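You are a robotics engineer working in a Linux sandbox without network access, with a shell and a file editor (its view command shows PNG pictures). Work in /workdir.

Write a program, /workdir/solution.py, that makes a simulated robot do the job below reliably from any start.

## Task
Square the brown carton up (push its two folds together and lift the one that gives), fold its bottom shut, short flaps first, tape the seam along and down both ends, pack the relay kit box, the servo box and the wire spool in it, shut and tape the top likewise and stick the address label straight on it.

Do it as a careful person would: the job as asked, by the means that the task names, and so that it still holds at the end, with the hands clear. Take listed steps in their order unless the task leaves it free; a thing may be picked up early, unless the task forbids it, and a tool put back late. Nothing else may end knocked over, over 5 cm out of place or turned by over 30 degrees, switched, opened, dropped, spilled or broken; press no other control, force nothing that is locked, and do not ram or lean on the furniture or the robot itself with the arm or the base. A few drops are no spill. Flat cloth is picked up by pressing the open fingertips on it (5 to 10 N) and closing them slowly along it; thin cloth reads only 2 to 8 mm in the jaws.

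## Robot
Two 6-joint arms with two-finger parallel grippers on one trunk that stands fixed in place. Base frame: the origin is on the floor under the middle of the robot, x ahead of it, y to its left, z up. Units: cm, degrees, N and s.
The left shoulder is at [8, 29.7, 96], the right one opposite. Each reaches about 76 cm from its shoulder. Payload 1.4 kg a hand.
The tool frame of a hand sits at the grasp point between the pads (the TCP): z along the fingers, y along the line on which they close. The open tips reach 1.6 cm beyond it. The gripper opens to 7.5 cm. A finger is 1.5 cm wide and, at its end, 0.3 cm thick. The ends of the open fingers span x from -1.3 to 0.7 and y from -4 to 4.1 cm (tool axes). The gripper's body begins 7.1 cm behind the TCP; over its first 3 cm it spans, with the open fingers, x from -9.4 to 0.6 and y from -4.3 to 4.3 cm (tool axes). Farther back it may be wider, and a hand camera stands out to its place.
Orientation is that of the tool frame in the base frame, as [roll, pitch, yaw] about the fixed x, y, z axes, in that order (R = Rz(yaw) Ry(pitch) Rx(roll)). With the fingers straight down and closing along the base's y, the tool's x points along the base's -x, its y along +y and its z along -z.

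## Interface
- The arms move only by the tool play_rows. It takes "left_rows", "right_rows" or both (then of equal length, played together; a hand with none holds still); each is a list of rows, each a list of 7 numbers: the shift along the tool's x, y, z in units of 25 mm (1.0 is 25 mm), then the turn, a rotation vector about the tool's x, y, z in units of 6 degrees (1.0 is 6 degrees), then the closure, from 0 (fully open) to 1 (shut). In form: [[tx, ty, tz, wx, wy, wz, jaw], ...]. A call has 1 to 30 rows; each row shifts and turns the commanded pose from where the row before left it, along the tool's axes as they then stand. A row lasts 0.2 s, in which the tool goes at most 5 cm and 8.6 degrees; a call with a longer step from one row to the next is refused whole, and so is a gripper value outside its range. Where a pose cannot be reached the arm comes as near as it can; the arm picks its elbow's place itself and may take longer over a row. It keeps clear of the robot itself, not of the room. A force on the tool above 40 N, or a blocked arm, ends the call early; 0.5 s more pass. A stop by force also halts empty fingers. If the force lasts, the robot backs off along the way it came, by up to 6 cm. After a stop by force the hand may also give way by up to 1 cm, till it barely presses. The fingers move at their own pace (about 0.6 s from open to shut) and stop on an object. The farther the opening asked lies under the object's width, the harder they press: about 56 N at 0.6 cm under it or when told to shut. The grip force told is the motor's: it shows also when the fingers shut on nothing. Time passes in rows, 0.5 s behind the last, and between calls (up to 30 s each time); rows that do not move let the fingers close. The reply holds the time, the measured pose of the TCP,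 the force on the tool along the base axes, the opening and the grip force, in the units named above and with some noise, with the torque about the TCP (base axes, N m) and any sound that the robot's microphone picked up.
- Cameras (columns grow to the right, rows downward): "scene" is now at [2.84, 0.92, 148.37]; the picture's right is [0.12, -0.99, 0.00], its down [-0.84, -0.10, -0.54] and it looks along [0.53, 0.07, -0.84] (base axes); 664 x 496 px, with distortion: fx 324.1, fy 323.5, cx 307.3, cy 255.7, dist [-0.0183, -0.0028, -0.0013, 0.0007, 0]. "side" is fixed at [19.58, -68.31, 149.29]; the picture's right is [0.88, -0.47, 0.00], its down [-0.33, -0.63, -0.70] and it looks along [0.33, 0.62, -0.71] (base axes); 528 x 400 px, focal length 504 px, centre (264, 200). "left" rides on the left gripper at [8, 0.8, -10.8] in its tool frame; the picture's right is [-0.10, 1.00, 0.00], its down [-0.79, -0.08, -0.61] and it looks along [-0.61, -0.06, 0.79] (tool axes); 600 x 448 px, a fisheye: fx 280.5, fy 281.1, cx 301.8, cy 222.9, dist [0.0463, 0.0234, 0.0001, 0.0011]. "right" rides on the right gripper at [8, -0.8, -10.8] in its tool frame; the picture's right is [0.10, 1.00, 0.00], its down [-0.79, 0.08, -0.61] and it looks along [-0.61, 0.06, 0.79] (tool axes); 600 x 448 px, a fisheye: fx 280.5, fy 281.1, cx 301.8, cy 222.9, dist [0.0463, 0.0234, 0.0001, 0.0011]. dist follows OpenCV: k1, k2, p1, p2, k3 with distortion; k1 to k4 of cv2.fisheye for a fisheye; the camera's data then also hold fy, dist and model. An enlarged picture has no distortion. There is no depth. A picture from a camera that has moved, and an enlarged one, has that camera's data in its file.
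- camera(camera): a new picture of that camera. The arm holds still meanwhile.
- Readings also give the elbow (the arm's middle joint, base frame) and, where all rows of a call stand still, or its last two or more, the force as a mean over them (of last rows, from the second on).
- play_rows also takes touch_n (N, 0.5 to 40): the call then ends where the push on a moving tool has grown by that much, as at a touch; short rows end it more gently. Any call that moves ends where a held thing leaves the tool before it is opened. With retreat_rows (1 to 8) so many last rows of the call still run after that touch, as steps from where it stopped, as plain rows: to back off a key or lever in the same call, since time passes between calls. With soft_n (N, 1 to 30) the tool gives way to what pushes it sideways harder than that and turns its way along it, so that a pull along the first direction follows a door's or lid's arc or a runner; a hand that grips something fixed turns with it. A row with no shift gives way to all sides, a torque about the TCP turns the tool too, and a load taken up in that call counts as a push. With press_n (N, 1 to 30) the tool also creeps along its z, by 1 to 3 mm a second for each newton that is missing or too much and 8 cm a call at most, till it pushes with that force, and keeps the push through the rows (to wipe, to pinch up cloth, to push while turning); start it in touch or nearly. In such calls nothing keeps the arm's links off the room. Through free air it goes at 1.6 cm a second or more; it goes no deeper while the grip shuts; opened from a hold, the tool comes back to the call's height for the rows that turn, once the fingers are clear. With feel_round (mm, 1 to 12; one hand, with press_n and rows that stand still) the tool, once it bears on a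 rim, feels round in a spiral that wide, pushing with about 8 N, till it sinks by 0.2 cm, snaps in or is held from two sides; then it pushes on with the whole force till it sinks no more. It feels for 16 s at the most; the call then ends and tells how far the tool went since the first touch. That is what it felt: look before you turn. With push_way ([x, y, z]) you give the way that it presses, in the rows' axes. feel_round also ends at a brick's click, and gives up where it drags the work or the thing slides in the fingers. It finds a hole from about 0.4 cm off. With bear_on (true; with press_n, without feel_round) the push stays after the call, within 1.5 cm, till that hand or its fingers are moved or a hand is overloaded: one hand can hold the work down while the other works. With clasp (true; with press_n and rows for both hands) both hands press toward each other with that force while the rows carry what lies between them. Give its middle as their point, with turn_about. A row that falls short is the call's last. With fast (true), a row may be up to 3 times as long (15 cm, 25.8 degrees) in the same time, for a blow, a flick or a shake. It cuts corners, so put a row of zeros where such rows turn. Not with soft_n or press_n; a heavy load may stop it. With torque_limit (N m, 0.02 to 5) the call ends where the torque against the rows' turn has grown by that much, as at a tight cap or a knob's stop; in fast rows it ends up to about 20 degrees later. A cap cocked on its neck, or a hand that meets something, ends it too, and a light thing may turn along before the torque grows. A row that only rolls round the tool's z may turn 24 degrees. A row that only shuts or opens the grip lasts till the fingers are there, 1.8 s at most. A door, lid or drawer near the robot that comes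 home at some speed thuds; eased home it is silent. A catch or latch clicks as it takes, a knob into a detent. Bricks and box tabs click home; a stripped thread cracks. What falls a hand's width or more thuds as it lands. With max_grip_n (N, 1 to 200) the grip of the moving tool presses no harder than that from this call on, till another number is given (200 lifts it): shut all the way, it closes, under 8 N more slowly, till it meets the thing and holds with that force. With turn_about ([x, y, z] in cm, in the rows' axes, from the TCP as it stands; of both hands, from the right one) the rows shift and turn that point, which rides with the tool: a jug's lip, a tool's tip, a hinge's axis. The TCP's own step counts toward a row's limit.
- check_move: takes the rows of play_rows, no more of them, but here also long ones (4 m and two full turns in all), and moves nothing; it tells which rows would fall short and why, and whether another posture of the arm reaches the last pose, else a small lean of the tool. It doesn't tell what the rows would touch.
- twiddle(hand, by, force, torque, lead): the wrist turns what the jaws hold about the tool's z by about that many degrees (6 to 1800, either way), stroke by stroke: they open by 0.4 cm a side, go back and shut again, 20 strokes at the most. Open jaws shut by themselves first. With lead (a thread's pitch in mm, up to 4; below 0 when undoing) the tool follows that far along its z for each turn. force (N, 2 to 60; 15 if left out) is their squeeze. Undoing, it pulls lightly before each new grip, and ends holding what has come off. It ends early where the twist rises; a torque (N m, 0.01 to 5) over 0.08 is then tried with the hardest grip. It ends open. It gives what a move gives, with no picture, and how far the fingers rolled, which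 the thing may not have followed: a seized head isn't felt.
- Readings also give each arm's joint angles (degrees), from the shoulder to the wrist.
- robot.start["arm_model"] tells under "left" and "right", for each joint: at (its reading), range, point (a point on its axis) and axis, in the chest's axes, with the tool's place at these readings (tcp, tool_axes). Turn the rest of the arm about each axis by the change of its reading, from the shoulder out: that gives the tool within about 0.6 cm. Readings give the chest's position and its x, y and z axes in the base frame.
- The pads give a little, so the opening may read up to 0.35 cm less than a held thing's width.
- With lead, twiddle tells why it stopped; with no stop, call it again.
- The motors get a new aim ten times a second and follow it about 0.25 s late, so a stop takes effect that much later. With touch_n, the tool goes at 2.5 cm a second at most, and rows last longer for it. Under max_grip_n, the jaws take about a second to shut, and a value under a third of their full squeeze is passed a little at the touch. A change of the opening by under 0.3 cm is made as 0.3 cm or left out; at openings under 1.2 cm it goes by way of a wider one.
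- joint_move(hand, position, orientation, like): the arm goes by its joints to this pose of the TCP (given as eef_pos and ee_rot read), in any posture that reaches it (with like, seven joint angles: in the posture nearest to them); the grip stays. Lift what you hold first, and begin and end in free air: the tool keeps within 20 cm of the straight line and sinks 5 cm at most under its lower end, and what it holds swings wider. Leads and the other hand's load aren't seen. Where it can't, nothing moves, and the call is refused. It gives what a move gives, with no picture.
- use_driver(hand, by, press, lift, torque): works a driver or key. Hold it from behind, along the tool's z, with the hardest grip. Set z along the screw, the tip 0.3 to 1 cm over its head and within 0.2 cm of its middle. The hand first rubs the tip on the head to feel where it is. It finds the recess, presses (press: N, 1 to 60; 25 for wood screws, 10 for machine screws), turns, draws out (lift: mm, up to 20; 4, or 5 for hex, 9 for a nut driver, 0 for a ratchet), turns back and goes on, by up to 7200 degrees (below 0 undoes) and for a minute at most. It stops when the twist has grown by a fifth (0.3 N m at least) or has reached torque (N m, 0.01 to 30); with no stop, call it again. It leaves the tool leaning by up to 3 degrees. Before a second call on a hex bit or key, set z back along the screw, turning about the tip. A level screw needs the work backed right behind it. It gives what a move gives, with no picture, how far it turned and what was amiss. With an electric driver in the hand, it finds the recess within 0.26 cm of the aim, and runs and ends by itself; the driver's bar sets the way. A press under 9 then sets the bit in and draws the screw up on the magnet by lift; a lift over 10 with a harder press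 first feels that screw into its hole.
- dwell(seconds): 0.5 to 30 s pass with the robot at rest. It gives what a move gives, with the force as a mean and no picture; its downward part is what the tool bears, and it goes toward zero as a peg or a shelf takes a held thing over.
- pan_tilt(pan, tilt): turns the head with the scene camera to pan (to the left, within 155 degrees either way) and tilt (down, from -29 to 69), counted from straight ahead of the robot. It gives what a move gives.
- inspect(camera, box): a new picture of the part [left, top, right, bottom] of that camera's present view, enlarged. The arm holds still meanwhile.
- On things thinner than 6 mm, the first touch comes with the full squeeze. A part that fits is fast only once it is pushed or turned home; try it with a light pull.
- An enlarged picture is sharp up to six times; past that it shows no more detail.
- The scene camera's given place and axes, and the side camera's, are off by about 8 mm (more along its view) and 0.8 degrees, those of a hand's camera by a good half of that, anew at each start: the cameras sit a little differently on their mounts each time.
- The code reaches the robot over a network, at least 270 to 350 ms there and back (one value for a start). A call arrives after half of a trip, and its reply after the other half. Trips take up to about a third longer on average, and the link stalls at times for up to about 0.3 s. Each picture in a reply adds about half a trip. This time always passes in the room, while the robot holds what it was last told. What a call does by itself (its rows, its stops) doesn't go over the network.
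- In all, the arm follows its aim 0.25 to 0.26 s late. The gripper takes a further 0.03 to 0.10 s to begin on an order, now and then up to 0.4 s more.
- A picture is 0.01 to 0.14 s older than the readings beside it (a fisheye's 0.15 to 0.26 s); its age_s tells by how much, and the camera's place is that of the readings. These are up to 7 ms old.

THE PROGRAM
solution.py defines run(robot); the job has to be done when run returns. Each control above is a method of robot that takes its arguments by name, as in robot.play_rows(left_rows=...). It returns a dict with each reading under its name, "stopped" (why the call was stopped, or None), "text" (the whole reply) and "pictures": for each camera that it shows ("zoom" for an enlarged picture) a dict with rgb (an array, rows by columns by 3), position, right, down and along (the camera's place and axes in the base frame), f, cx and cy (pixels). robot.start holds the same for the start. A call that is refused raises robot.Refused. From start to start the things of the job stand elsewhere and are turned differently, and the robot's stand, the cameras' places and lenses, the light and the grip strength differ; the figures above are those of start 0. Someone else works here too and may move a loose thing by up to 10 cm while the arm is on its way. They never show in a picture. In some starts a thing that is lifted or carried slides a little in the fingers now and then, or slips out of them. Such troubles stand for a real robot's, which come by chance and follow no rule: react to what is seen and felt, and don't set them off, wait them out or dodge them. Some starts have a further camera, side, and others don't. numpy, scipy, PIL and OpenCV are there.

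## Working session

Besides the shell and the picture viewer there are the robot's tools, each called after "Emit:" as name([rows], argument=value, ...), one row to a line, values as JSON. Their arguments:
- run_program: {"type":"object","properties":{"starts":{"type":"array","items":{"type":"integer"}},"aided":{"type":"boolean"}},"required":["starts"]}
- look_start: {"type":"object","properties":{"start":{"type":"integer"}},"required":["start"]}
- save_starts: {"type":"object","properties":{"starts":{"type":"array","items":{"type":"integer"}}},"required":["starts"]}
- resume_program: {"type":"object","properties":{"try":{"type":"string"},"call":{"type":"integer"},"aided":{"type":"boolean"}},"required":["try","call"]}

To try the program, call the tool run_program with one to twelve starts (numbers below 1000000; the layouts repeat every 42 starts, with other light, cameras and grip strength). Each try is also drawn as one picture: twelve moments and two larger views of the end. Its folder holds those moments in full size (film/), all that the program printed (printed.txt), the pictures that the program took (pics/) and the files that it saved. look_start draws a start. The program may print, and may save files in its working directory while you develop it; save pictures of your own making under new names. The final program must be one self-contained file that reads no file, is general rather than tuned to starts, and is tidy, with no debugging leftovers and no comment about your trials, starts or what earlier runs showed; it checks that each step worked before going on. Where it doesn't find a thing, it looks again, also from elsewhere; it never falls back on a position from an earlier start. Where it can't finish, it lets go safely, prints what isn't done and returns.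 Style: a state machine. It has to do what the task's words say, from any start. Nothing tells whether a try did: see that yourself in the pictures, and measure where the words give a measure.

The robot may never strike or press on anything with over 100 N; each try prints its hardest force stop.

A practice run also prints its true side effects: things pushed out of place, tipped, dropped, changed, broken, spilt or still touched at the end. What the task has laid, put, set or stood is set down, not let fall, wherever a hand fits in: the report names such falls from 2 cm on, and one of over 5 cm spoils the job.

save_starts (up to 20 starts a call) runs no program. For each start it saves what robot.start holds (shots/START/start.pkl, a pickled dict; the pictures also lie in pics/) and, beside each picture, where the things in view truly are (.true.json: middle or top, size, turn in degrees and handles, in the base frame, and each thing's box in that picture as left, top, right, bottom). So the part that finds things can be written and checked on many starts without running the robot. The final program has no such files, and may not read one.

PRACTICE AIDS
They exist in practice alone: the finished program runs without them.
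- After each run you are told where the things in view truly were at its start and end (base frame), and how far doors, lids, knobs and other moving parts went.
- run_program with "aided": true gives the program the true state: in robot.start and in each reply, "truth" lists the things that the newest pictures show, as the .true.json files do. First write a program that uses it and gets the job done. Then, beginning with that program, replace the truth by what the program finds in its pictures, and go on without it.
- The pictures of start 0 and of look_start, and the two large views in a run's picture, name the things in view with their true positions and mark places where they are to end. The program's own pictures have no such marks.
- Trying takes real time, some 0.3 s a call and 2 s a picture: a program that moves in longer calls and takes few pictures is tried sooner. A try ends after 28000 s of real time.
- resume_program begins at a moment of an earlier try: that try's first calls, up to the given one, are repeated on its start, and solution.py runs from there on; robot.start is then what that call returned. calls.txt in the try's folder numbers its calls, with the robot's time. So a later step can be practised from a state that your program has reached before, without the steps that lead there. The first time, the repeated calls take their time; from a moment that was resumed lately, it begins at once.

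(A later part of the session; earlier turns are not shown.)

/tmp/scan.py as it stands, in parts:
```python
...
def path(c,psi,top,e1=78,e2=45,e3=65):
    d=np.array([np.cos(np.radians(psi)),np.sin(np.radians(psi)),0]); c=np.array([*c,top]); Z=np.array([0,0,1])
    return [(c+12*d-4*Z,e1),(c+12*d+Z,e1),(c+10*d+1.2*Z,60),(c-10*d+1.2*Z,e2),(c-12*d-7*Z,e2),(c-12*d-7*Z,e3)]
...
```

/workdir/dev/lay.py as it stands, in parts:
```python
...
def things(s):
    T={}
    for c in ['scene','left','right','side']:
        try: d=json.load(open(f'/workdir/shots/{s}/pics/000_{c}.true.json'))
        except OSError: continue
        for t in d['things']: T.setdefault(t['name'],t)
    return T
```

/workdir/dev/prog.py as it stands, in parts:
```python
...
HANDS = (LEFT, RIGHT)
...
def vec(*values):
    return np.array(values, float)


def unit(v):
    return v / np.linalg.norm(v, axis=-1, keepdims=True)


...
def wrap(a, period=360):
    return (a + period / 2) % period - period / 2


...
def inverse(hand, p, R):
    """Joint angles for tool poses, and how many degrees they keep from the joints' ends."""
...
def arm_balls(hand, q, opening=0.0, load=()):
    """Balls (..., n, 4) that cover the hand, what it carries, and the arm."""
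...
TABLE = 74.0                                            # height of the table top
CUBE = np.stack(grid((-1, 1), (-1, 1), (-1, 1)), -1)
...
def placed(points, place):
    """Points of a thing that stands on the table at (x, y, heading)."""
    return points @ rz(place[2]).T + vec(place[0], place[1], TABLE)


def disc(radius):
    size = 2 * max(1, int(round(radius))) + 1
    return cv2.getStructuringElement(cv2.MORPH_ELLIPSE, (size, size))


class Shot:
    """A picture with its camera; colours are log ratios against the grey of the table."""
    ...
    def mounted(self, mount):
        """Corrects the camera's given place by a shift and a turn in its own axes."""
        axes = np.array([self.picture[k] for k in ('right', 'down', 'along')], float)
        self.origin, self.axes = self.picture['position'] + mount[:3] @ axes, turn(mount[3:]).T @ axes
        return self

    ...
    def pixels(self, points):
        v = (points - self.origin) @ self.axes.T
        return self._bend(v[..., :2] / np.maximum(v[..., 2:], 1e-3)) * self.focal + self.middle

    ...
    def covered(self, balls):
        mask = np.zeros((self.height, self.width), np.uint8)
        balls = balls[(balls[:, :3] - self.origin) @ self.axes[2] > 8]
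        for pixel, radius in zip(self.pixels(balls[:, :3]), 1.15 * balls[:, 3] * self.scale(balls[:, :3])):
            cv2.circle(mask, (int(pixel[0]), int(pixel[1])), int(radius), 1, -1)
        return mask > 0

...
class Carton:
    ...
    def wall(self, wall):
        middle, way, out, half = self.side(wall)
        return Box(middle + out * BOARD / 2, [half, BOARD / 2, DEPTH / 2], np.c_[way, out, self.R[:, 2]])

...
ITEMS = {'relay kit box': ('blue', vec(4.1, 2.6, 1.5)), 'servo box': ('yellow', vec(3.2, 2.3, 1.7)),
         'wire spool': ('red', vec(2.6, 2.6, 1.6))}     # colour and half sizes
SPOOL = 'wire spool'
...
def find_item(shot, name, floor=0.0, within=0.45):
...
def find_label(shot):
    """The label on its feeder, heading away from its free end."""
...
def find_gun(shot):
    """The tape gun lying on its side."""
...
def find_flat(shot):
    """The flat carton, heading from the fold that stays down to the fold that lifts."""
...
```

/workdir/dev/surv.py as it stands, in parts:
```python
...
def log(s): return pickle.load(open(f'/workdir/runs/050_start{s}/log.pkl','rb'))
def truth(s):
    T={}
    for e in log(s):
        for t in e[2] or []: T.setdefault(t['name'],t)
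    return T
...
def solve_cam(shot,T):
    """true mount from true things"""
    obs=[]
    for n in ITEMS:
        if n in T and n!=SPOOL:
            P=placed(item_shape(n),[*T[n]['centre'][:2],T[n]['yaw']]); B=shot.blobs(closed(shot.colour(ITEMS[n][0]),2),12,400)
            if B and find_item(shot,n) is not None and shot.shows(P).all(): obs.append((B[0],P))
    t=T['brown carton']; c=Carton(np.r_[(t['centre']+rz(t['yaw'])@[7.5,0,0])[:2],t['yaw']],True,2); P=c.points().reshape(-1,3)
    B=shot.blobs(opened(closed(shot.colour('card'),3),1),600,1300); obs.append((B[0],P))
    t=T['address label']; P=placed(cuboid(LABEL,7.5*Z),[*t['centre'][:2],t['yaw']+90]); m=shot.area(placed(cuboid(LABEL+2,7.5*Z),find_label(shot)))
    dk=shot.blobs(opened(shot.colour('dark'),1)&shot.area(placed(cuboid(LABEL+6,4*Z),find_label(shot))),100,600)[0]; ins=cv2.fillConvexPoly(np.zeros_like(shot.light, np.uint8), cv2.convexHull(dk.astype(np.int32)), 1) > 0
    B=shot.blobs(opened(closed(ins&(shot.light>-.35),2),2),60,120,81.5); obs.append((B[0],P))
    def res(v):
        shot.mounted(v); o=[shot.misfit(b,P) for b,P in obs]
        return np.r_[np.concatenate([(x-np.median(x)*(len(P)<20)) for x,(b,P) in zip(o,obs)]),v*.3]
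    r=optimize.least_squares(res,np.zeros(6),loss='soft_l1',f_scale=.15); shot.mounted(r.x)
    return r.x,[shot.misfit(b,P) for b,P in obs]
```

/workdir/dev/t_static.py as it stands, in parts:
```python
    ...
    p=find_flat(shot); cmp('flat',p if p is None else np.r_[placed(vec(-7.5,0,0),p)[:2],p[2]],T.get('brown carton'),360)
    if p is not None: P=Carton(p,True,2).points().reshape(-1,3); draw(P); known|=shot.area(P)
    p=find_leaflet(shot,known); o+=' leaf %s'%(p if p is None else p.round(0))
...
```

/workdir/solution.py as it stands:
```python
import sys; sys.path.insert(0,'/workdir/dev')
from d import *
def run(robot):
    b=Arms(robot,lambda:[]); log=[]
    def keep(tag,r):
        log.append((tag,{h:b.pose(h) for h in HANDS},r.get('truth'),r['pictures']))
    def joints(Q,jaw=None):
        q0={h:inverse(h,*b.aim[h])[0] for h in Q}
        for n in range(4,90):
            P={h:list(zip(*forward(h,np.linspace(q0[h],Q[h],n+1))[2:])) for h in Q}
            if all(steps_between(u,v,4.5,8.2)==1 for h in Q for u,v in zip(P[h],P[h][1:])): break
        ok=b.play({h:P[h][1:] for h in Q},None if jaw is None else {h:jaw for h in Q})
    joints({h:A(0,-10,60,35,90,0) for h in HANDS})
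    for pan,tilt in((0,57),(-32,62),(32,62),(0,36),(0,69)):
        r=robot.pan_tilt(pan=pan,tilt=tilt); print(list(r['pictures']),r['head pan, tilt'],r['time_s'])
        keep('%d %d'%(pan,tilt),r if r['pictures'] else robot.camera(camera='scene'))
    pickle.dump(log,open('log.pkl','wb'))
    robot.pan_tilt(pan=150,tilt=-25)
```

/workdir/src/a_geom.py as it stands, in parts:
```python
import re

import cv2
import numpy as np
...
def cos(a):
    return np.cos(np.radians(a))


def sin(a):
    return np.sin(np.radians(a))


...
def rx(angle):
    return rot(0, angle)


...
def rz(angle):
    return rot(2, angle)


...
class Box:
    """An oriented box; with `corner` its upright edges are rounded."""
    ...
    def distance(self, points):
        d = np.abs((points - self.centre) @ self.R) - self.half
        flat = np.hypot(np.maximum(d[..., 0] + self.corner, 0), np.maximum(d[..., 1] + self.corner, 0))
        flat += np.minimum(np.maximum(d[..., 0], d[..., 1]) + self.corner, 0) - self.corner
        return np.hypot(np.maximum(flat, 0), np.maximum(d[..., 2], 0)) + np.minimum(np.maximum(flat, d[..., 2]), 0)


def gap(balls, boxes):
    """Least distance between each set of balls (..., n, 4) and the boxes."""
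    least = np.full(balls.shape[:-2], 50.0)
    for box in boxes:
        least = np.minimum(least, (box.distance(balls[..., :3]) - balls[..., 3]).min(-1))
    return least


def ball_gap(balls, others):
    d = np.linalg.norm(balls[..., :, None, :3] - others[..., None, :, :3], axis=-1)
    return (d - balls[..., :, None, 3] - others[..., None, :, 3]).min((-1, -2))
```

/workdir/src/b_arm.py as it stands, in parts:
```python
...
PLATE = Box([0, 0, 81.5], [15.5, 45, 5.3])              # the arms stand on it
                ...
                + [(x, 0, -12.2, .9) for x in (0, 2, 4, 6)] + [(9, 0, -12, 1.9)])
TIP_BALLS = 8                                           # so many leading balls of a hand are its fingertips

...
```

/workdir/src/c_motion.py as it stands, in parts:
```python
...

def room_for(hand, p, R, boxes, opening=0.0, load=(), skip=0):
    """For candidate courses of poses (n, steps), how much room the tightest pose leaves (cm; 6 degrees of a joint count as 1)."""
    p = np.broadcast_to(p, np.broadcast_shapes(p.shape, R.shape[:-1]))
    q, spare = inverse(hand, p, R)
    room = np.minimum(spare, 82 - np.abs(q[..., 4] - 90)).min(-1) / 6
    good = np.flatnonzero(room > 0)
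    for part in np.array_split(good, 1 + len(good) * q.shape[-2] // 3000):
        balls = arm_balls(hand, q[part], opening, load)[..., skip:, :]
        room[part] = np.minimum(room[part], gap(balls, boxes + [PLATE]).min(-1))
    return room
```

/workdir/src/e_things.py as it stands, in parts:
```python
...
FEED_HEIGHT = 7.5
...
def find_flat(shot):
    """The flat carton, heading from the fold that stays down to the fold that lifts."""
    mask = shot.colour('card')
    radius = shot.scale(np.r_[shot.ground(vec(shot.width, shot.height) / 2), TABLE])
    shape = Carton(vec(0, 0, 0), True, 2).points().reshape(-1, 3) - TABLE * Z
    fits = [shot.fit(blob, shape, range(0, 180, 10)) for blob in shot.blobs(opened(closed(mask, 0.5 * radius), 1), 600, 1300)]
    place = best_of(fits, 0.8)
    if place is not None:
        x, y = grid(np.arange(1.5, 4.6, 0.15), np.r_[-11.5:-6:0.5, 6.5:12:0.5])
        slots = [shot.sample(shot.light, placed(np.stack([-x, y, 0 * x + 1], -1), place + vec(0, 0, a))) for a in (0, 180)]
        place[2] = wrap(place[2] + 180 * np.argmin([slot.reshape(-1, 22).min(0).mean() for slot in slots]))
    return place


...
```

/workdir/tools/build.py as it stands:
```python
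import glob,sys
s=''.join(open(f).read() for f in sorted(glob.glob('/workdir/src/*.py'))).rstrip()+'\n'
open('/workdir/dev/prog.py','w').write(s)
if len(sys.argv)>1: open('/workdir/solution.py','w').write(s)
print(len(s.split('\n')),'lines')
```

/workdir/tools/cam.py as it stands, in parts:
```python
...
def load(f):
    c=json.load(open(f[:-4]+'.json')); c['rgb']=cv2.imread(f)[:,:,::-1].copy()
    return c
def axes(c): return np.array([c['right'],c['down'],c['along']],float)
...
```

```bash
cd /workdir; cat > src/f_calibrate.py <<'E'
def matches(first, second, usable):
    """Pixel pairs of the same features in two pictures from nearly one place."""
    u, v = np.meshgrid(np.arange(0, first.width, 1.0), np.arange(0, first.height, 1.0))
    source = second.pixels(first.origin + 85 * first.rays(np.stack([u, v], -1))).astype(np.float32)
    inside = ((source > 2) & (source < (second.width - 3, second.height - 3))).all(-1)
    images = [first.light.astype(np.float32), cv2.remap(second.light.astype(np.float32), source, None, cv2.INTER_CUBIC)]
    a, b = (np.clip(128 + 200 * (image - cv2.GaussianBlur(image, (0, 0), 6)), 0, 255).astype(np.uint8) for image in images)
    start = cv2.goodFeaturesToTrack(a, 400, 0.01, 5, mask=cv2.erode((inside & usable).astype(np.uint8), disc(9)), blockSize=5)
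    if start is None:
        return np.zeros((0, 2)), np.zeros((0, 2))
    end, found, _ = cv2.calcOpticalFlowPyrLK(a, b, start, None, winSize=(13, 13), maxLevel=2)
    back, found_back, _ = cv2.calcOpticalFlowPyrLK(b, a, end, None, winSize=(13, 13), maxLevel=2)
    good = (found & found_back)[:, 0].astype(bool) & (np.abs(back - start).max((1, 2)) < 0.2)
    return start[good, 0].astype(float), second.pixels(first.origin + 85 * first.rays(end[good, 0].astype(float)))


def find_mount(shots, usable):
    """How the head camera sits on its mount, from pictures at several pans and tilts.

    Every feature fixes the direction in which it shifts; those that lie on the table also fix by how much."""
    pairs = [(other, *matches(shots[0], other, usable)) for other in shots[1:]]

    def misfit(mount):
        first, parts = shots[0].mounted(mount), []
        for other, here, there in pairs:
            rays = first.rays(here)
            on_table = first.origin + rays * (TABLE + 1 - first.origin[2]) / np.minimum(rays[:, 2:], -0.1)
            expected = other.mounted(mount).pixels(on_table)
            way = unit(other.pixels(on_table + rays) - expected)
            off = there - expected
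            parts += [off[:, 0] * way[:, 1] - off[:, 1] * way[:, 0], 0.5 * (off * way).sum(-1)]
        return np.concatenate(parts + [0.2 * mount])

    mount = np.zeros(6)
    for spread in (1.5, 0.3):
        mount = optimize.least_squares(misfit, mount, loss='cauchy', f_scale=spread).x
    return mount


E
python3 tools/build.py; cat > dev/t_cal.py <<'E'
import sys; sys.path[:0]=['/workdir/dev']
from surv import *
import time
np.set_printoptions(precision=2,suppress=True,linewidth=170,legacy='1.25')
for s in (9,21,27,40,18,31):
    L=pickle.load(open(f'/workdir/runs/051_start{s}/log.pkl','rb')); T=truth(s)
    for e in L:
        for t in e[2] or []: T.setdefault(t['name'],t)
    shots=[Shot(e[3]['scene']) for e in L]; t0=time.time()
    balls=np.vstack([arm_balls(h,inverse(h,*L[0][1][h])[0],7.5) for h in HANDS])
    usable=~shots[0].covered(balls+vec(0,0,0,2))
    out=[]
    for sub in ([0,1,2,3,4],[0,1,2,3]):
        for x in shots: x.mounted(np.zeros(6))
        m=find_mount([shots[i] for i in sub],usable); out.append(m)
    print(s,*out,'%.1f'%(time.time()-t0),[len(matches(shots[0],x,usable)[0]) for x in shots[1:]])
    for mm in (np.zeros(6),out[0]):
      for k in (0,1,2)[:1+2*int(mm.any())]:
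        shot=shots[k].mounted(mm); o='   '
        def cmp(n,p,t,per):
            global o
            if p is None: o+=' %s NONE'%n
            elif t: o+=' %s %s'%(n,np.r_[p[:2]-t['centre'][:2],wrap(p[2]-t['yaw'],per)].round(1))
        for n in ITEMS: cmp(n[:3],find_item(shot,n),T.get(n),180 if n!=SPOOL else 1e-3)
        p=find_label(shot); t=T.get('address label'); cmp('lab',p,t and dict(t,yaw=t['yaw']+90),360)
        p=find_gun(shot); cmp('gun',p if p is None else np.r_[placed(vec(9.5,1.15,0),p)[:2],p[2]-4],T.get('red tape gun'),360)
        p=find_flat(shot); cmp('flat',p if p is None else np.r_[placed(vec(-7.5,0,0),p)[:2],p[2]],T.get('brown carton'),360)
        print(o)
E
python3 dev/t_cal.py
```

```text
735 lines
9 [-0.32 -0.07  0.58 -0.33  0.26 -0.71] [-0.3  -0.05  0.58 -0.32  0.25 -0.71] 2.0 [138, 251, 247, 258]
    rel NONE ser [ 0.7  0.5 -1.8] wir NONE lab [ 1.2  0.7 -0.1] gun [ 1.3  0.4 -0.2] flat [ 1.  -0.3  2.2]
    rel NONE ser [ 0.2 -0.2 -1.3] wir NONE lab [ 0.2 -0.4 -0.1] gun [ 0.3  0.4 -2.1] flat [ 0.1 -0.3  1.9]
    rel NONE ser [ 0.1 -0.4 -0.8] wir NONE lab NONE gun NONE flat NONE
    rel NONE ser [ 0.  -0.1 -0.7] wir NONE lab [ 0.  -0.3 -0.3] gun [ 0.2  0.6 -1.6] flat [-0.1 -0.1  1.7]
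21 [ 0.26  0.17  1.    0.13 -0.06  0.15] [ 0.27  0.18  0.93  0.13 -0.05  0.16] 1.9 [220, 88, 179, 232]
    rel [-0.1  0.2  1.3] ser [-0.2  0.3  0.4] wir [-0.1  0.3 -0. ] lab [0.1 0.1 0.8] gun NONE flat NONE
    rel [-0.1  0.1  1.6] ser [-0.4  0.2  1. ] wir [-0.1  0.1 -0. ] lab [-0.1  0.2  0.6] gun NONE flat NONE
    rel [-0.2 -0.1  0.7] ser [ 0.1 -0.1  1. ] wir [-0.2 -0.1 -0. ] lab [-0.2  0.   0.6] gun NONE flat NONE
    rel [-0.2  0.3  1.1] ser [-0.6  0.4  0.7] wir [-0.3  0.3 -0. ] lab NONE gun NONE flat NONE
27 [ 0.86 -0.18  1.44 -0.34  0.06 -0.49] [ 0.88 -0.19  1.4  -0.33  0.04 -0.49] 1.8 [91, 251, 247, 265]
    rel NONE ser [ 0.3  1.5 -0.5] wir [0.7 1.8 0. ] lab [1.  1.9 1.1] gun [1.3 1.4 0.8] flat [0.9 0.8 1.1]
    rel NONE ser [ 0.1 -0.3 -0.9] wir [ 0.2 -0.3  0. ] lab [ 0.2 -0.4  0.3] gun [-0.   0.4 -3. ] flat [ 0.2 -0.2  0.5]
    rel NONE ser [ 0.1 -0.5 -0.7] wir NONE lab NONE gun [-0.2  0.2 -2.2] flat [ 0.1 -0.8  1.3]
    rel NONE ser [-0.  -0.3 -2. ] wir [ 0.1 -0.2 -0. ] lab [ 0.  -0.4  0.1] gun [-0.2  0.6 -2.5] flat [ 0.1 -0.3  1. ]
40 [-0.14  1.    1.41  0.57 -0.01  0.1 ] [-0.15  1.02  1.39  0.59 -0.01  0.1 ] 1.9 [287, 275, 232, 312]
    rel [0.2 0.  0. ] ser [0.2 0.1 0.8] wir [ 20.3 -70.7  -0. ] lab [ 0.3  0.  -0.1] flat [ 0.2 -0.5  1. ]
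    rel [ 0.3 -0.2  0.3] ser [ 0.3 -0.4  0.9] wir [ 20.1 -69.8   0. ] lab [ 0.1 -0.3 -0.2] flat [0.5 0.  0.2]
    rel [ 0.1 -0.5  1.1] ser [ 0.2 -0.6  0.5] wir [ 20.  -69.9   0. ] lab [-0.1 -0.6  0.2] flat [ 0.2 -0.1  0.5]
    rel [0.1 0.  1.2] ser [ 0.1 -0.2  0.6] wir [ 20.  -69.8  -0. ] lab [-0.  -0.   0.2] flat [0.1 0.1 0.7]
18 [ 0.19 -0.35  0.63  0.    0.02  0.1 ] [ 0.22 -0.33  0.6   0.01  0.02  0.12] 1.8 [217, 186, 181, 239]
    rel [-0.2  0.3 -1. ] ser [-0.2  0.3  1.1] wir [-0.2  0.3  0. ] lab [-0.3  0.4  1.5] flat [-0.3 -0.6  2.9]
    rel [ 0.3  0.  -1. ] ser [0.4 0.  0.9] wir [ 0.2 -0.  -0. ] lab [0.1 0.1 1.5] flat [ 0.1 -0.8  2.6]
    rel [ 0.2 -0.2 -0.3] ser [ 0.3 -0.2  1.4] wir [ 0.1 -0.3  0. ] lab [ 0.  -0.2 -0.6] flat [-0.2 -1.   1.5]
    rel [ 0.2  0.3 -0.5] ser [0.3 0.3 0.1] wir [0.1 0.2 0. ] lab [-0.   0.2 -1. ] flat NONE
31 [ 0.09 -0.16 -0.34 -0.18 -0.37 -0.06] [ 0.09 -0.16 -0.34 -0.18 -0.36 -0.05] 1.8 [225, 201, 198, 208]
    rel [ 0.2 -0.6 -0.7] ser [ 0.4 -0.5 -2.7] wir [ 0.4 -0.4 -0. ] lab [ 0.2 -0.5  0. ] gun [ 0.6  0.2 -4. ] flat [ 0.3 -0.3  1. ]
    rel [ 0.1  0.  -0.7] ser [ 0.3  0.1 -2.5] wir [ 0.2  0.1 -0. ] lab [0.1 0.1 0.2] gun [ 0.5  0.7 -3.7] flat [0.1 0.1 1.1]
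    rel [-0.  -0.2 -0.5] ser [ 0.2 -0.1 -2.5] wir [ 0.1 -0.1  0. ] lab [-0.  -0.1  0.8] gun [0.3 0.7 0.5] flat [-0.  -0.1  1.2]
    rel [-0.1  0.2 -0.3] ser [ 0.3  0.2 -1. ] wir [0.1 0.2 0. ] lab [-0.1  0.2 -0.1] gun [ 0.4  0.9 -2.4] flat [-0.1  0.2  1.3]
```

```bash
cd /workdir; python3 - <<'E'
import sys; sys.path[:0]=['/workdir/dev']
from surv import *
for t in log(3)[0][2]: print(t)
for r in ('047','028'):
  with open(f'runs/{r}_start11/state2.pkl','rb') as fh:
    E=[]
    while True:
        try: E.append(pickle.load(fh))
        except EOFError: break
  print(r)
  for t in E[-1][1][4].get('T',{}).values():
    if 'carton' in t['name'] or 'tape' in t['name']: print(t)
E
tail -3 runs/019_start11/calls.txt; cat runs/019_start11/printed.txt | cut -c1-170
```

```text
{'name': 'brown carton', 'centre': [45.5, 3.5, 74.2], 'size': [21.0, 10.1, 0.4], 'yaw': -97.0, 'tilt': 0, 'foot_top_z': [74.0, 74.3]}
{'name': 'relay kit box', 'centre': [53.6, 25.4, 75.5], 'size': [8.2, 5.2, 3.0], 'yaw': -114.0, 'tilt': 0, 'foot_top_z': [74.0, 77.0]}
{'name': 'brown carton inside', 'top': [41.0, 4.0, 81.8], 'size': [19.8, 13.8], 'yaw': -97.0}
{'name': 'servo box', 'centre': [43.3, 26.2, 75.7], 'size': [6.4, 4.6, 3.4], 'yaw': 38.0, 'tilt': 0, 'foot_top_z': [74.0, 77.4]}
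{'name': 'wire spool', 'centre': [65.6, 20.5, 75.6], 'size': [5.2, 5.2, 3.2], 'yaw': 3.0, 'tilt': 0, 'foot_top_z': [74.0, 77.2]}
{'name': 'address label', 'centre': [64.7, 8.6, 81.5], 'size': [7.6, 11.4, 0.0], 'yaw': -79.0, 'tilt': 0, 'foot_top_z': [81.4, 81.6]}
047
{'name': 'brown carton', 'centre': [42.7, -19.9, 86.6], 'size': [21.0, 10.1, 0.4], 'yaw': -40.0, 'tilt': 90, 'foot_top_z': [81.6, 91.7]}
{'name': 'brown carton inside', 'top': [47.6, -14.0, 91.1], 'size': [19.8, 13.8], 'yaw': -40.0}
{'name': 'brown carton left wall', 'centre': [39.5, -7.1, 86.6], 'moves': 'turns', 'axis': [0.0, 0.0, 1.0], 'pivot': [44.4, -1.5, 86.6], 'now': 89.5, 'shut_open': [90.0, 0.0]}
{'name': 'brown carton front bottom flap', 'centre': [45.1, -16.9, 91.7], 'handles': [[44.4, -12.5, 91.7]], 'moves': 'turns', 'axis': [-0.77, 0.64, 0.0], 'pivot': [42.7, -19.9, 91.7], 'now': 90.2, 'shut_open': [90.0, 0.0]}
{'name': 'brown carton back wall', 'centre': [52.6, -8.1, 86.6], 'moves': 'turns', 'axis': [0.0, 0.0, 1.0], 'pivot': [60.6, -15.0, 86.6], 'now': 90.5, 'shut_open': [90.0, 0.0]}
{'name': 'brown carton left bottom flap', 'centre': [42.4, -9.6, 91.3], 'handles': [[46.2, -9.7, 91.3]], 'moves': 'turns', 'axis': [0.65, 0.76, 0.0], 'pivot': [39.5, -7.1, 91.3], 'now': 89.9, 'shut_open': [90.0, 0.0]}
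{'name': 'brown carton left top flap', 'centre': [39.5, -7.2, 78.2], 'handles': [[39.5, -7.2, 75.2]], 'moves': 'turns', 'axis': [-0.65, -0.76, 0.0], 'pivot': [39.5, -7.1, 82.0], 'now': 0.9, 'shut_open': [90.0, 0.0]}
{'name': 'brown carton back bottom flap', 'centre': [50.2, -11.1, 91.7], 'handles': [[50.9, -15.5, 91.7]], 'moves': 'turns', 'axis': [0.77, -0.64, 0.0], 'pivot': [52.6, -8.1, 91.7], 'now': 90.2, 'shut_open': [90.0, 0.0]}
{'name': 'brown carton right bottom flap', 'centre': [52.9, -18.4, 91.2], 'handles': [[49.1, -18.3, 91.1]], 'moves': 'turns', 'axis': [-0.65, -0.76, 0.0], 'pivot': [55.8, -20.9, 91.3], 'now': 91.6, 'shut_open': [90.0, 0.0]}
{'name': 'brown carton front top flap', 'centre': [42.7, -19.8, 77.8], 'handles': [[42.8, -19.8, 74.8]], 'moves': 'turns', 'axis': [0.77, -0.64, 0.0], 'pivot': [42.7, -19.9, 81.6], 'now': 1.2, 'shut_open': [90.0, 0.0]}
{'name': 'brown carton right wall', 'centre': [55.9, -20.8, 86.6], 'moves': 'turns', 'axis': [0.0, 0.0, 1.0], 'pivot': [50.9, -26.5, 86.6], 'now': 89.5, 'shut_open': [90.0, 0.0]}
028
51 61.6 s camera
52 72.6 s dwell
53 73.0 s camera
/workdir/dev/state/30.9_42.96_3.77_42.70_-31.31.pkl
6 [43.79  3.37 75.21] [-0.12  0.64  0.1 ] F [1.1, 8.4, 3.9] [-1.6, -11.5, -2.5] rw:6.5 lw:6.5 C [45.0, -6.3, 74.2] yaw -92.0 tilt 0
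15 [43.8   3.44 75.16] [0.29 0.33 0.13] F [0.7, 7.5, 5.4] [1.1, -10.3, -3.5] rw:8.6 lw:8.6 C [45.1, -6.3, 74.8] yaw -91.0 tilt 3
30 [43.82  3.49 75.15] [ 0.79 -0.54  0.24] F [1.0, 7.7, 2.5] [0.0, -9.9, -2.5] lw:10.2 rw:10.2 C [45.3, -6.2, 75.7] yaw -91.0 tilt 8
45 [43.83  3.49 75.13] [0.72 0.19 0.3 ] F [5.3, 4.6, 2.4] [0.9, -4.0, -3.6] lw:45.8 rw:45.8 C [45.2, -6.4, 74.3] yaw -91.0 tilt 1
60 [43.87  3.59 75.1 ] [0.91 0.72 0.49] F [-3.1, 3.8, 5.9] [0.7, -3.9, -3.2] lw:63.9 rw:63.9 C [45.3, -6.4, 74.3] yaw -90.0 tilt 1
75 [43.84  3.56 75.09] [0.76 0.82 0.45] F [2.3, 3.2, 3.8] [-0.5, -3.1, -3.4] lw:79.5 rw:79.5 C [45.2, -6.5, 74.3] yaw -91.0 tilt 1
90 [43.86  3.59 75.09] [0.76 0.55 0.66] F [2.0, 3.8, 4.8] [-5.3, -4.5, -2.3] lw:92.5 rw:92.5 C [45.1, -6.6, 74.6] yaw -92.0 tilt 2
100 [43.86  3.58 75.1 ] [ 0.84 -0.25  0.54] F [-2.8, 6.1, 4.9] [-4.7, -6.3, -1.6] lw:106.7 rw:106.7 lbf:1.0 C [44.8, -8.3, 74.8] yaw -92.0 tilt 3
110 [43.87  3.61 75.08] [-0.07 -1.81 -0.  ] F [-1.9, 6.1, 3.3] [-5.9, -12.4, -1.1] lw:117.9 rw:117.9 lbf:1.0 C [44.5, -9.5, 74.8] yaw -95.0 tilt 3
back 95 lw:95.0 lbf:1.0 rw:95.0 C [45.2, -7.0, 74.2] yaw -93.0 tilt 0
back 85 lw:84.5 lbf:1.0 rw:84.5 C [45.2, -6.7, 74.2] yaw -93.0 tilt 0
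back 75 lw:74.8 rw:74.8 lbf:1.0 C [45.2, -6.7, 74.2] yaw -93.0 tilt 0
back 60 lw:60.0 rw:60.0 lbf:1.0 C [45.2, -6.7, 74.2] yaw -93.0 tilt 0
back 45 lw:60.0 lbf:1.0 rw:60.0 ftf:1.2 C [45.2, -6.7, 74.2] yaw -93.0 tilt 0
later lw:60.0 lbf:1.0 rw:60.0 ftf:1.2 C [45.2, -6.7, 74.2] yaw -93.0 tilt 0
```

```bash
cd /workdir; python3 - <<'E'
import sys; sys.path[:0]=['/workdir/dev']
from surv import *
np.set_printoptions(precision=3,suppress=True,linewidth=170,legacy='1.25')
L=log(3)
for i,k in((0,'scene'),(1,'zoom'),(6,'zoom')):
    p=L[i][3][k]; print({a:np.array(b) for a,b in p.items() if a!='rgb'})
E
cat dev/lay.py; ls shots | wc -l; python3 - <<'E'
import sys; sys.path[:0]=['/workdir/dev']
from lay import *
for s in range(42):
    try: T=things(s); print(s,[k[:7] for k in T if 'carton ' not in k])
    except Exception as e: print(s,repr(e))
E
```

```text
{'position': array([  1.59,   3.75, 148.1 ]), 'right': array([ 0.518, -0.855,  0.   ]), 'down': array([-0.738, -0.447, -0.506]), 'along': array([ 0.433,  0.262, -0.863]), 'f': array(315.5), 'cx': array(307.3), 'cy': array(255.7), 'fy': array(314.9), 'dist': array([-0.018, -0.003, -0.001,  0.001,  0.   ]), 'model': array('radial', dtype='<U6'), 'age_s': array(0.029)}
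{'position': array([  1.59,   3.75, 148.1 ]), 'right': array([ 0.518, -0.855,  0.   ]), 'down': array([-0.738, -0.447, -0.506]), 'along': array([ 0.433,  0.262, -0.863]), 'f': array(544.6), 'cx': array(288.6), 'cy': array(261.7), 'age_s': array(0.022)}
{'position': array([  1.59,   3.75, 148.1 ]), 'right': array([ 0.518, -0.855,  0.   ]), 'down': array([-0.738, -0.447, -0.506]), 'along': array([ 0.433,  0.262, -0.863]), 'f': array(1194.4), 'cx': array(-142.), 'cy': array(185.5), 'age_s': array(0.047)}
"""true layouts from shots/"""
import json,glob,numpy as np
def things(s):
    T={}
    for c in ['scene','left','right','side']:
        try: d=json.load(open(f'/workdir/shots/{s}/pics/000_{c}.true.json'))
        except OSError: continue
        for t in d['things']: T.setdefault(t['name'],t)
    return T
44
0 ['brown c', 'relay k', 'servo b', 'wire sp', 'address', 'label f']
1 ['relay k', 'servo b', 'wire sp', 'address', 'label f']
2 ['relay k', 'servo b', 'wire sp', 'address']
3 ['brown c', 'relay k', 'servo b', 'wire sp', 'address']
4 ['brown c', 'relay k', 'servo b', 'wire sp', 'address']
5 ['brown c', 'relay k', 'servo b', 'wire sp', 'address']
6 ['brown c', 'relay k', 'servo b', 'wire sp', 'address', 'label f', 'red tap']
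7 ['relay k', 'servo b', 'wire sp', 'address', 'label f']
8 ['relay k', 'servo b', 'wire sp', 'address']
9 ['relay k', 'servo b', 'wire sp', 'address', 'label f']
10 ['brown c', 'relay k', 'servo b', 'wire sp', 'address', 'label f']
11 ['brown c', 'relay k', 'servo b', 'wire sp', 'address', 'label f']
12 ['brown c', 'relay k', 'servo b', 'wire sp', 'address']
13 ['brown c', 'relay k', 'servo b', 'wire sp', 'address']
14 ['relay k', 'servo b', 'wire sp', 'address']
15 ['brown c', 'relay k', 'servo b', 'wire sp', 'address', 'label f']
16 ['brown c', 'relay k', 'servo b', 'wire sp', 'address', 'label f']
17 ['brown c', 'relay k', 'servo b', 'wire sp', 'address']
18 ['brown c', 'relay k', 'servo b', 'wire sp', 'address', 'label f']
19 ['brown c', 'relay k', 'servo b', 'wire sp', 'address', 'label f', 'red tap']
20 ['brown c', 'relay k', 'servo b', 'wire sp', 'address', 'label f']
21 ['relay k', 'servo b', 'wire sp', 'address', 'label f', 'red tap', 'leaflet']
22 ['brown c', 'relay k', 'servo b', 'wire sp', 'address']
23 ['brown c', 'relay k', 'servo b', 'wire sp', 'address', 'label f']
24 ['brown c', 'relay k', 'servo b', 'wire sp', 'address', 'red tap']
25 ['brown c', 'relay k', 'servo b', 'wire sp', 'address']
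26 ['relay k', 'servo b', 'wire sp', 'address', 'label f']
27 ['brown c', 'relay k', 'servo b', 'wire sp', 'address', 'label f']
28 ['brown c', 'relay k', 'servo b', 'wire sp', 'address', 'label f']
29 ['relay k', 'servo b', 'wire sp', 'address']
30 ['brown c', 'relay k', 'servo b', 'wire sp', 'address', 'label f']
31 ['brown c', 'relay k', 'servo b', 'wire sp', 'address', 'label f']
32 ['brown c', 'relay k', 'servo b', 'wire sp', 'address']
33 ['brown c', 'relay k', 'servo b', 'wire sp', 'address', 'label f']
34 ['relay k', 'servo b', 'wire sp', 'address', 'label f']
35 ['brown c', 'relay k', 'servo b', 'wire sp', 'address']
36 ['relay k', 'servo b', 'wire sp', 'address']
37 ['relay k', 'servo b', 'wire sp', 'address', 'label f']
38 ['relay k', 'servo b', 'wire sp', 'address']
39 ['brown c', 'relay k', 'servo b', 'wire sp', 'address', 'label f']
40 ['brown c', 'relay k', 'servo b', 'wire sp', 'address', 'label f']
41 ['relay k', 'servo b', 'wire sp', 'address']
```

```bash
cd /workdir; cat > src/e_carton.py <<'E'
# ---------------------------------------------------------------- the carton

LENGTH, WIDTH, DEPTH, FLAP, BOARD = 21.0, 15.0, 10.1, 7.5, 0.33
LONG, SHORT = (0, 2), (1, 3)                            # numbers of the walls
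WALLS, FLAPS, FAR_FLAPS = range(4), range(4, 8), range(8, 12)       # numbers of the panels


class Carton:
    """Four walls, hinged to a parallelogram, with four flaps at each end; it rests on the table at (x, y, heading).

    Its x runs along the seam and its z to the end that is being worked on; `tilt` turns it about x, to 90 when it lies on
    a long wall. `corner` is 2 when it is flat and 90 when it is square. Flaps are open at 0 and shut at 90; the first four
    belong to the working end."""

    def __init__(self, place, tilt=0.0, corner=90.0, flaps=(0,) * 8):
        self.place, self.tilt, self.corner, self.flaps = np.array(place, float), tilt, corner, np.array(flaps, float)
        self.R = rz(place[2]) @ rx(tilt)
        across = vec(cos(corner), sin(corner), 0)
        way = np.tile([X, across, -X, -across], (3, 1))
        out, up, short = np.cross(way, Z), np.repeat([1, 1, -1], 4)[:, None] * Z, np.arange(12) % 2
        angle = np.r_[np.zeros(4), self.flaps][:, None]
        along, face = cos(angle) * up - sin(angle) * out, cos(angle) * out + sin(angle) * up
        flap = np.arange(12) > 3
        hinges = np.tile([-WIDTH * across, LENGTH * X, WIDTH * across, -LENGTH * X], (3, 1)) / 2
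        hinges += up * np.where(flap, DEPTH / 2 - BOARD * short, -DEPTH / 2)[:, None]
        self.half = np.c_[np.where(short, WIDTH, LENGTH) / 2 - 0.2 * flap * (1 + short), np.full(12, BOARD / 2),
                          np.where(flap, FLAP, DEPTH) / 2]
        self.axes = self.R @ np.stack([way, face, along], -1)
        middles = (hinges + along * self.half[:, 2:] + face * BOARD / 2) @ self.R.T
        points = middles[:, None] + (CUBE * self.half[:, None]) @ np.swapaxes(self.axes, 1, 2)
        self.centre = vec(place[0], place[1], TABLE - points[..., 2].min())
        self.hinges, self.middles, self.points = self.centre + hinges @ self.R.T, self.centre + middles, self.centre + points

    def but(self, **changes):
        return Carton(**{**dict(place=self.place, tilt=self.tilt, corner=self.corner, flaps=self.flaps), **changes})

    def folded(self, walls, angle):
        flaps = self.flaps.copy()
        flaps[list(walls)] = angle
        return self.but(flaps=flaps)

    def toward(self, goal, share):
        return self.but(**{key: (1 - share) * getattr(self, key) + share * getattr(goal, key) for key in ('place', 'tilt', 'corner')})

    def half_turned(self):
        """The same standing carton, counted from its opposite wall."""
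        return self.but(place=self.place + vec(0, 0, 180), flaps=self.flaps[[2, 3, 0, 1, 6, 7, 4, 5]])

    def facing(self, course):
        """The same standing carton, with a heading within 90 degrees of `course`."""
        carton = self if abs(wrap(self.place[2] - course)) <= 90 else self.half_turned()
        return carton.but(place=vec(*self.place[:2], course + wrap(carton.place[2] - course)))

    def other_end(self):
        """The same carton, with the other end as the working end."""
        return Carton(self.place, wrap(self.tilt + 180), 180 - self.corner, self.flaps[[6, 5, 4, 7, 2, 1, 0, 3]])

    def at(self, *local):
        return self.centre + self.R @ local

    def outward(self, wall):
        return self.axes[wall, :, 1]

    def panels(self, numbers=range(12)):
        return [Box(self.middles[k], self.half[k], self.axes[k]) for k in numbers]

    def hull(self):
        local = (self.points.reshape(-1, 3) - self.centre) @ self.R
        return Box(self.at(*(local.max(0) + local.min(0)) / 2), np.ptp(local, axis=0) / 2, self.R)

    def frame(self):
        """Points along the edges of the panels."""
        shares = np.array([(x, 0, z) for x in np.linspace(-1, 1, 7) for z in (-1, 1)] + [(-1, 0, 0), (1, 0, 0)])
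        return (self.middles[:, None] + (shares * self.half[:, None]) @ np.swapaxes(self.axes, 1, 2)).reshape(-1, 3)


E
sed -i 's/Carton(vec(0, 0, 0), True, 2).points().reshape/Carton(vec(0, 0, 0), 90, 2).points.reshape/' src/e_things.py
sed -i 's/,True,2); P=c.points()/,90,2); P=c.points/' dev/surv.py; sed -i 's/Carton(p,True,2).points()/Carton(p,90,2).points/' dev/t_static.py
cat > src/g_room.py <<'E'
# ---------------------------------------------------------------- what stands where

SOLIDS = {                                              # centre, half sizes and corner radius, in a thing's own axes
    **{name: [(half[2] * Z, half, half[0] * (name == SPOOL))] for name, (_, half) in ITEMS.items()},
    'label': [((3.4, 0, 3.8), (5.1, 6, 3.8), 0), ((0, 0, FEED_HEIGHT), (5.7, 3.8, 0.1), 0)],
    'gun': [((0, 0, 2.5), (6.3, 1.1, 2.5), 0), ((12.9, 1.45, 3), (5.3, 5.3, 3), 5.3), ((19.5, -2.3, 2.9), (5, 3.6, 2.9), 1)],
    'leaflet': [((11 + 1.2 * k, 0, 2.2 + 4.4 * k), (11 - 0.4 * k, 22, 2.3), 0) for k in range(6)],
    'wall': [((0, 20, 30), (150, 20, 80), 0)],
}


class Room:
    """The places (x, y, heading) of the things, and of the table's near edge, heading across the table."""

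    def __init__(self):
        self.places, self.edge = {}, None

    def boxes(self, *without):
        boxes = [Box([50, 0, TABLE - 20], [200, 200, 20])]
        for name, place in self.places.items():
            if name not in without:
                boxes += [Box(placed(np.array(c, float), place), half, rz(place[2]), corner) for c, half, corner in SOLIDS[name]]
        return boxes

    def on_table(self, points):
        return (points - vec(*self.edge[:2], TABLE)) @ rz(self.edge[2])[:, 0]

    def room_round(self, carton):
        """How far the carton keeps from the things, the robot and the table's edge."""
        points = carton.frame()
        low = points[points[:, 2] < TABLE + 2]
        return min(gap(np.c_[points, 0 * points[:, 0]], self.boxes()[1:] + [PLATE]), self.on_table(low).min() + 2.5)


class Courses:
    """Candidate courses of poses (candidate, step) for one hand, with the room (cm) that the tightest pose of each leaves.

    Six degrees of a joint's play count as a centimetre."""

    def __init__(self, hand, p, R, cost=0.0, opening=0.0, load=()):
        self.hand, self.opening, self.load = hand, opening, load
        self.p = np.broadcast_to(p, np.broadcast_shapes(p.shape, R.shape[:-1]))
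        self.R = np.broadcast_to(R, self.p.shape + (3,))
        self.q, spare = inverse(hand, self.p, self.R)
        self.room = np.minimum(spare, 84 - np.abs(self.q[..., 4] - 90)).min(-1) / 6
        self.cost, self.checks = cost + 0 * self.room, []
        self.clear([PLATE])

    def clear(self, boxes, steps=slice(None), part=slice(None), weight=1.0, slack=0.0):
        """Asks that a part of the arm keeps clear of the boxes at some steps."""
        self.checks.append((boxes, steps, part, weight, slack))
        return self

    def ranked(self, count=1, enough=2.0):
        """The best courses; the checks are made lazily, most promising courses first."""
        hope = np.minimum(self.room, enough) - self.cost
        order = [k for k in np.argsort(-hope) if self.room[k] > 0]
        found = []
        for first in range(0, len(order), 60):
            some = order[first:first + 60]
            if len(found) == count and found[-1].score >= hope[some[0]]:
                break
            balls, room = arm_balls(self.hand, self.q[some], self.opening, self.load), self.room[some]
            for boxes, steps, part, weight, slack in self.checks:
                alive = room > 0
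                if alive.any():
                    room[alive] = np.minimum(room[alive], weight * (gap(balls[alive][:, steps, part], boxes).min(-1) + slack))
            found += [Course(min(r, enough) - self.cost[k], r, self.hand, list(zip(self.p[k], self.R[k])), b, k)
                      for k, r, b in zip(some, room, balls) if r > 0]
            found = sorted(found, key=lambda course: -course.score)[:count]
        return found

    def best(self, enough=2.0):
        return (self.ranked(1, enough) or [None])[0]


Course = namedtuple('Course', 'score room hand poses balls number')
Pair = namedtuple('Pair', 'score room poses')
FINGERS, BEYOND_TIPS, BEYOND_FINGERS = slice(TIP_BALLS, FINGER_BALLS), slice(TIP_BALLS, None), slice(FINGER_BALLS, None)


def top(plans):
    return max((plan for plan in plans if plan), key=lambda plan: plan.score, default=None)


def best_pair(first, second, count=25):
    """The best two courses that keep the hands apart when they are played together."""
    ones = first.ranked(count)
    twos = second.ranked(count) if ones else []
    best = None
    for a, b in sorted(((a, b) for a in ones for b in twos), key=lambda two: -two[0].score - two[1].score)[:200]:
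        apart = ball_gap(a.balls, b.balls).min() - 0.5
        score = min(a.score, b.score, apart)
        if apart > 0 and (best is None or score > best.score):
            best = Pair(score, min(a.room, b.room, apart), {a.hand: a.poses, b.hand: b.poses})
            if score < apart:
                break
    return best


E
python3 - <<'E'
import re
p='/workdir/src/a_geom.py'; s=open(p).read()
s=s.replace("import re\n","import re\nfrom collections import namedtuple\n")
s=s.replace('''    least = np.full(balls.shape[:-2], 50.0)
    for box in boxes:
        least = np.minimum(least, (box.distance(balls[..., :3]) - balls[..., 3]).min(-1))
    return least''','''    least = np.full(balls.shape[:-2], 8.0)
    for box in boxes:
        local = np.abs((balls[..., :3] - box.centre) @ box.R) - box.half
        rough = np.maximum(np.maximum(local[..., 0], local[..., 1]), local[..., 2]) - balls[..., 3]
        near = rough < least[..., None]
        if near.any():
            rough[near] = box.distance(balls[near][:, :3]) - balls[near][:, 3]
            least = np.minimum(least, rough.min(-1))
    return least''').replace('"""Least distance between each set of balls (..., n, 4) and the boxes."""','"""Least distance, up to 8 cm, between each set of balls (..., n, 4) and the boxes."""')
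open(p,'w').write(s)
p='/workdir/src/b_arm.py'; s=open(p).read()
s=s.replace("TIP_BALLS = 8                                           # so many leading balls of a hand are its fingertips","TIP_BALLS, FINGER_BALLS = 8, 22                         # so many leading balls of a hand are fingertips and fingers")
open(p,'w').write(s)
p='/workdir/src/c_motion.py'; s=open(p).read()
i=s.index('def room_for'); open('/workdir/dev/old_room_for.txt','w').write(s[i:]); open(p,'w').write(s[:i])
E
python3 tools/build.py
```

```text
847 lines
```

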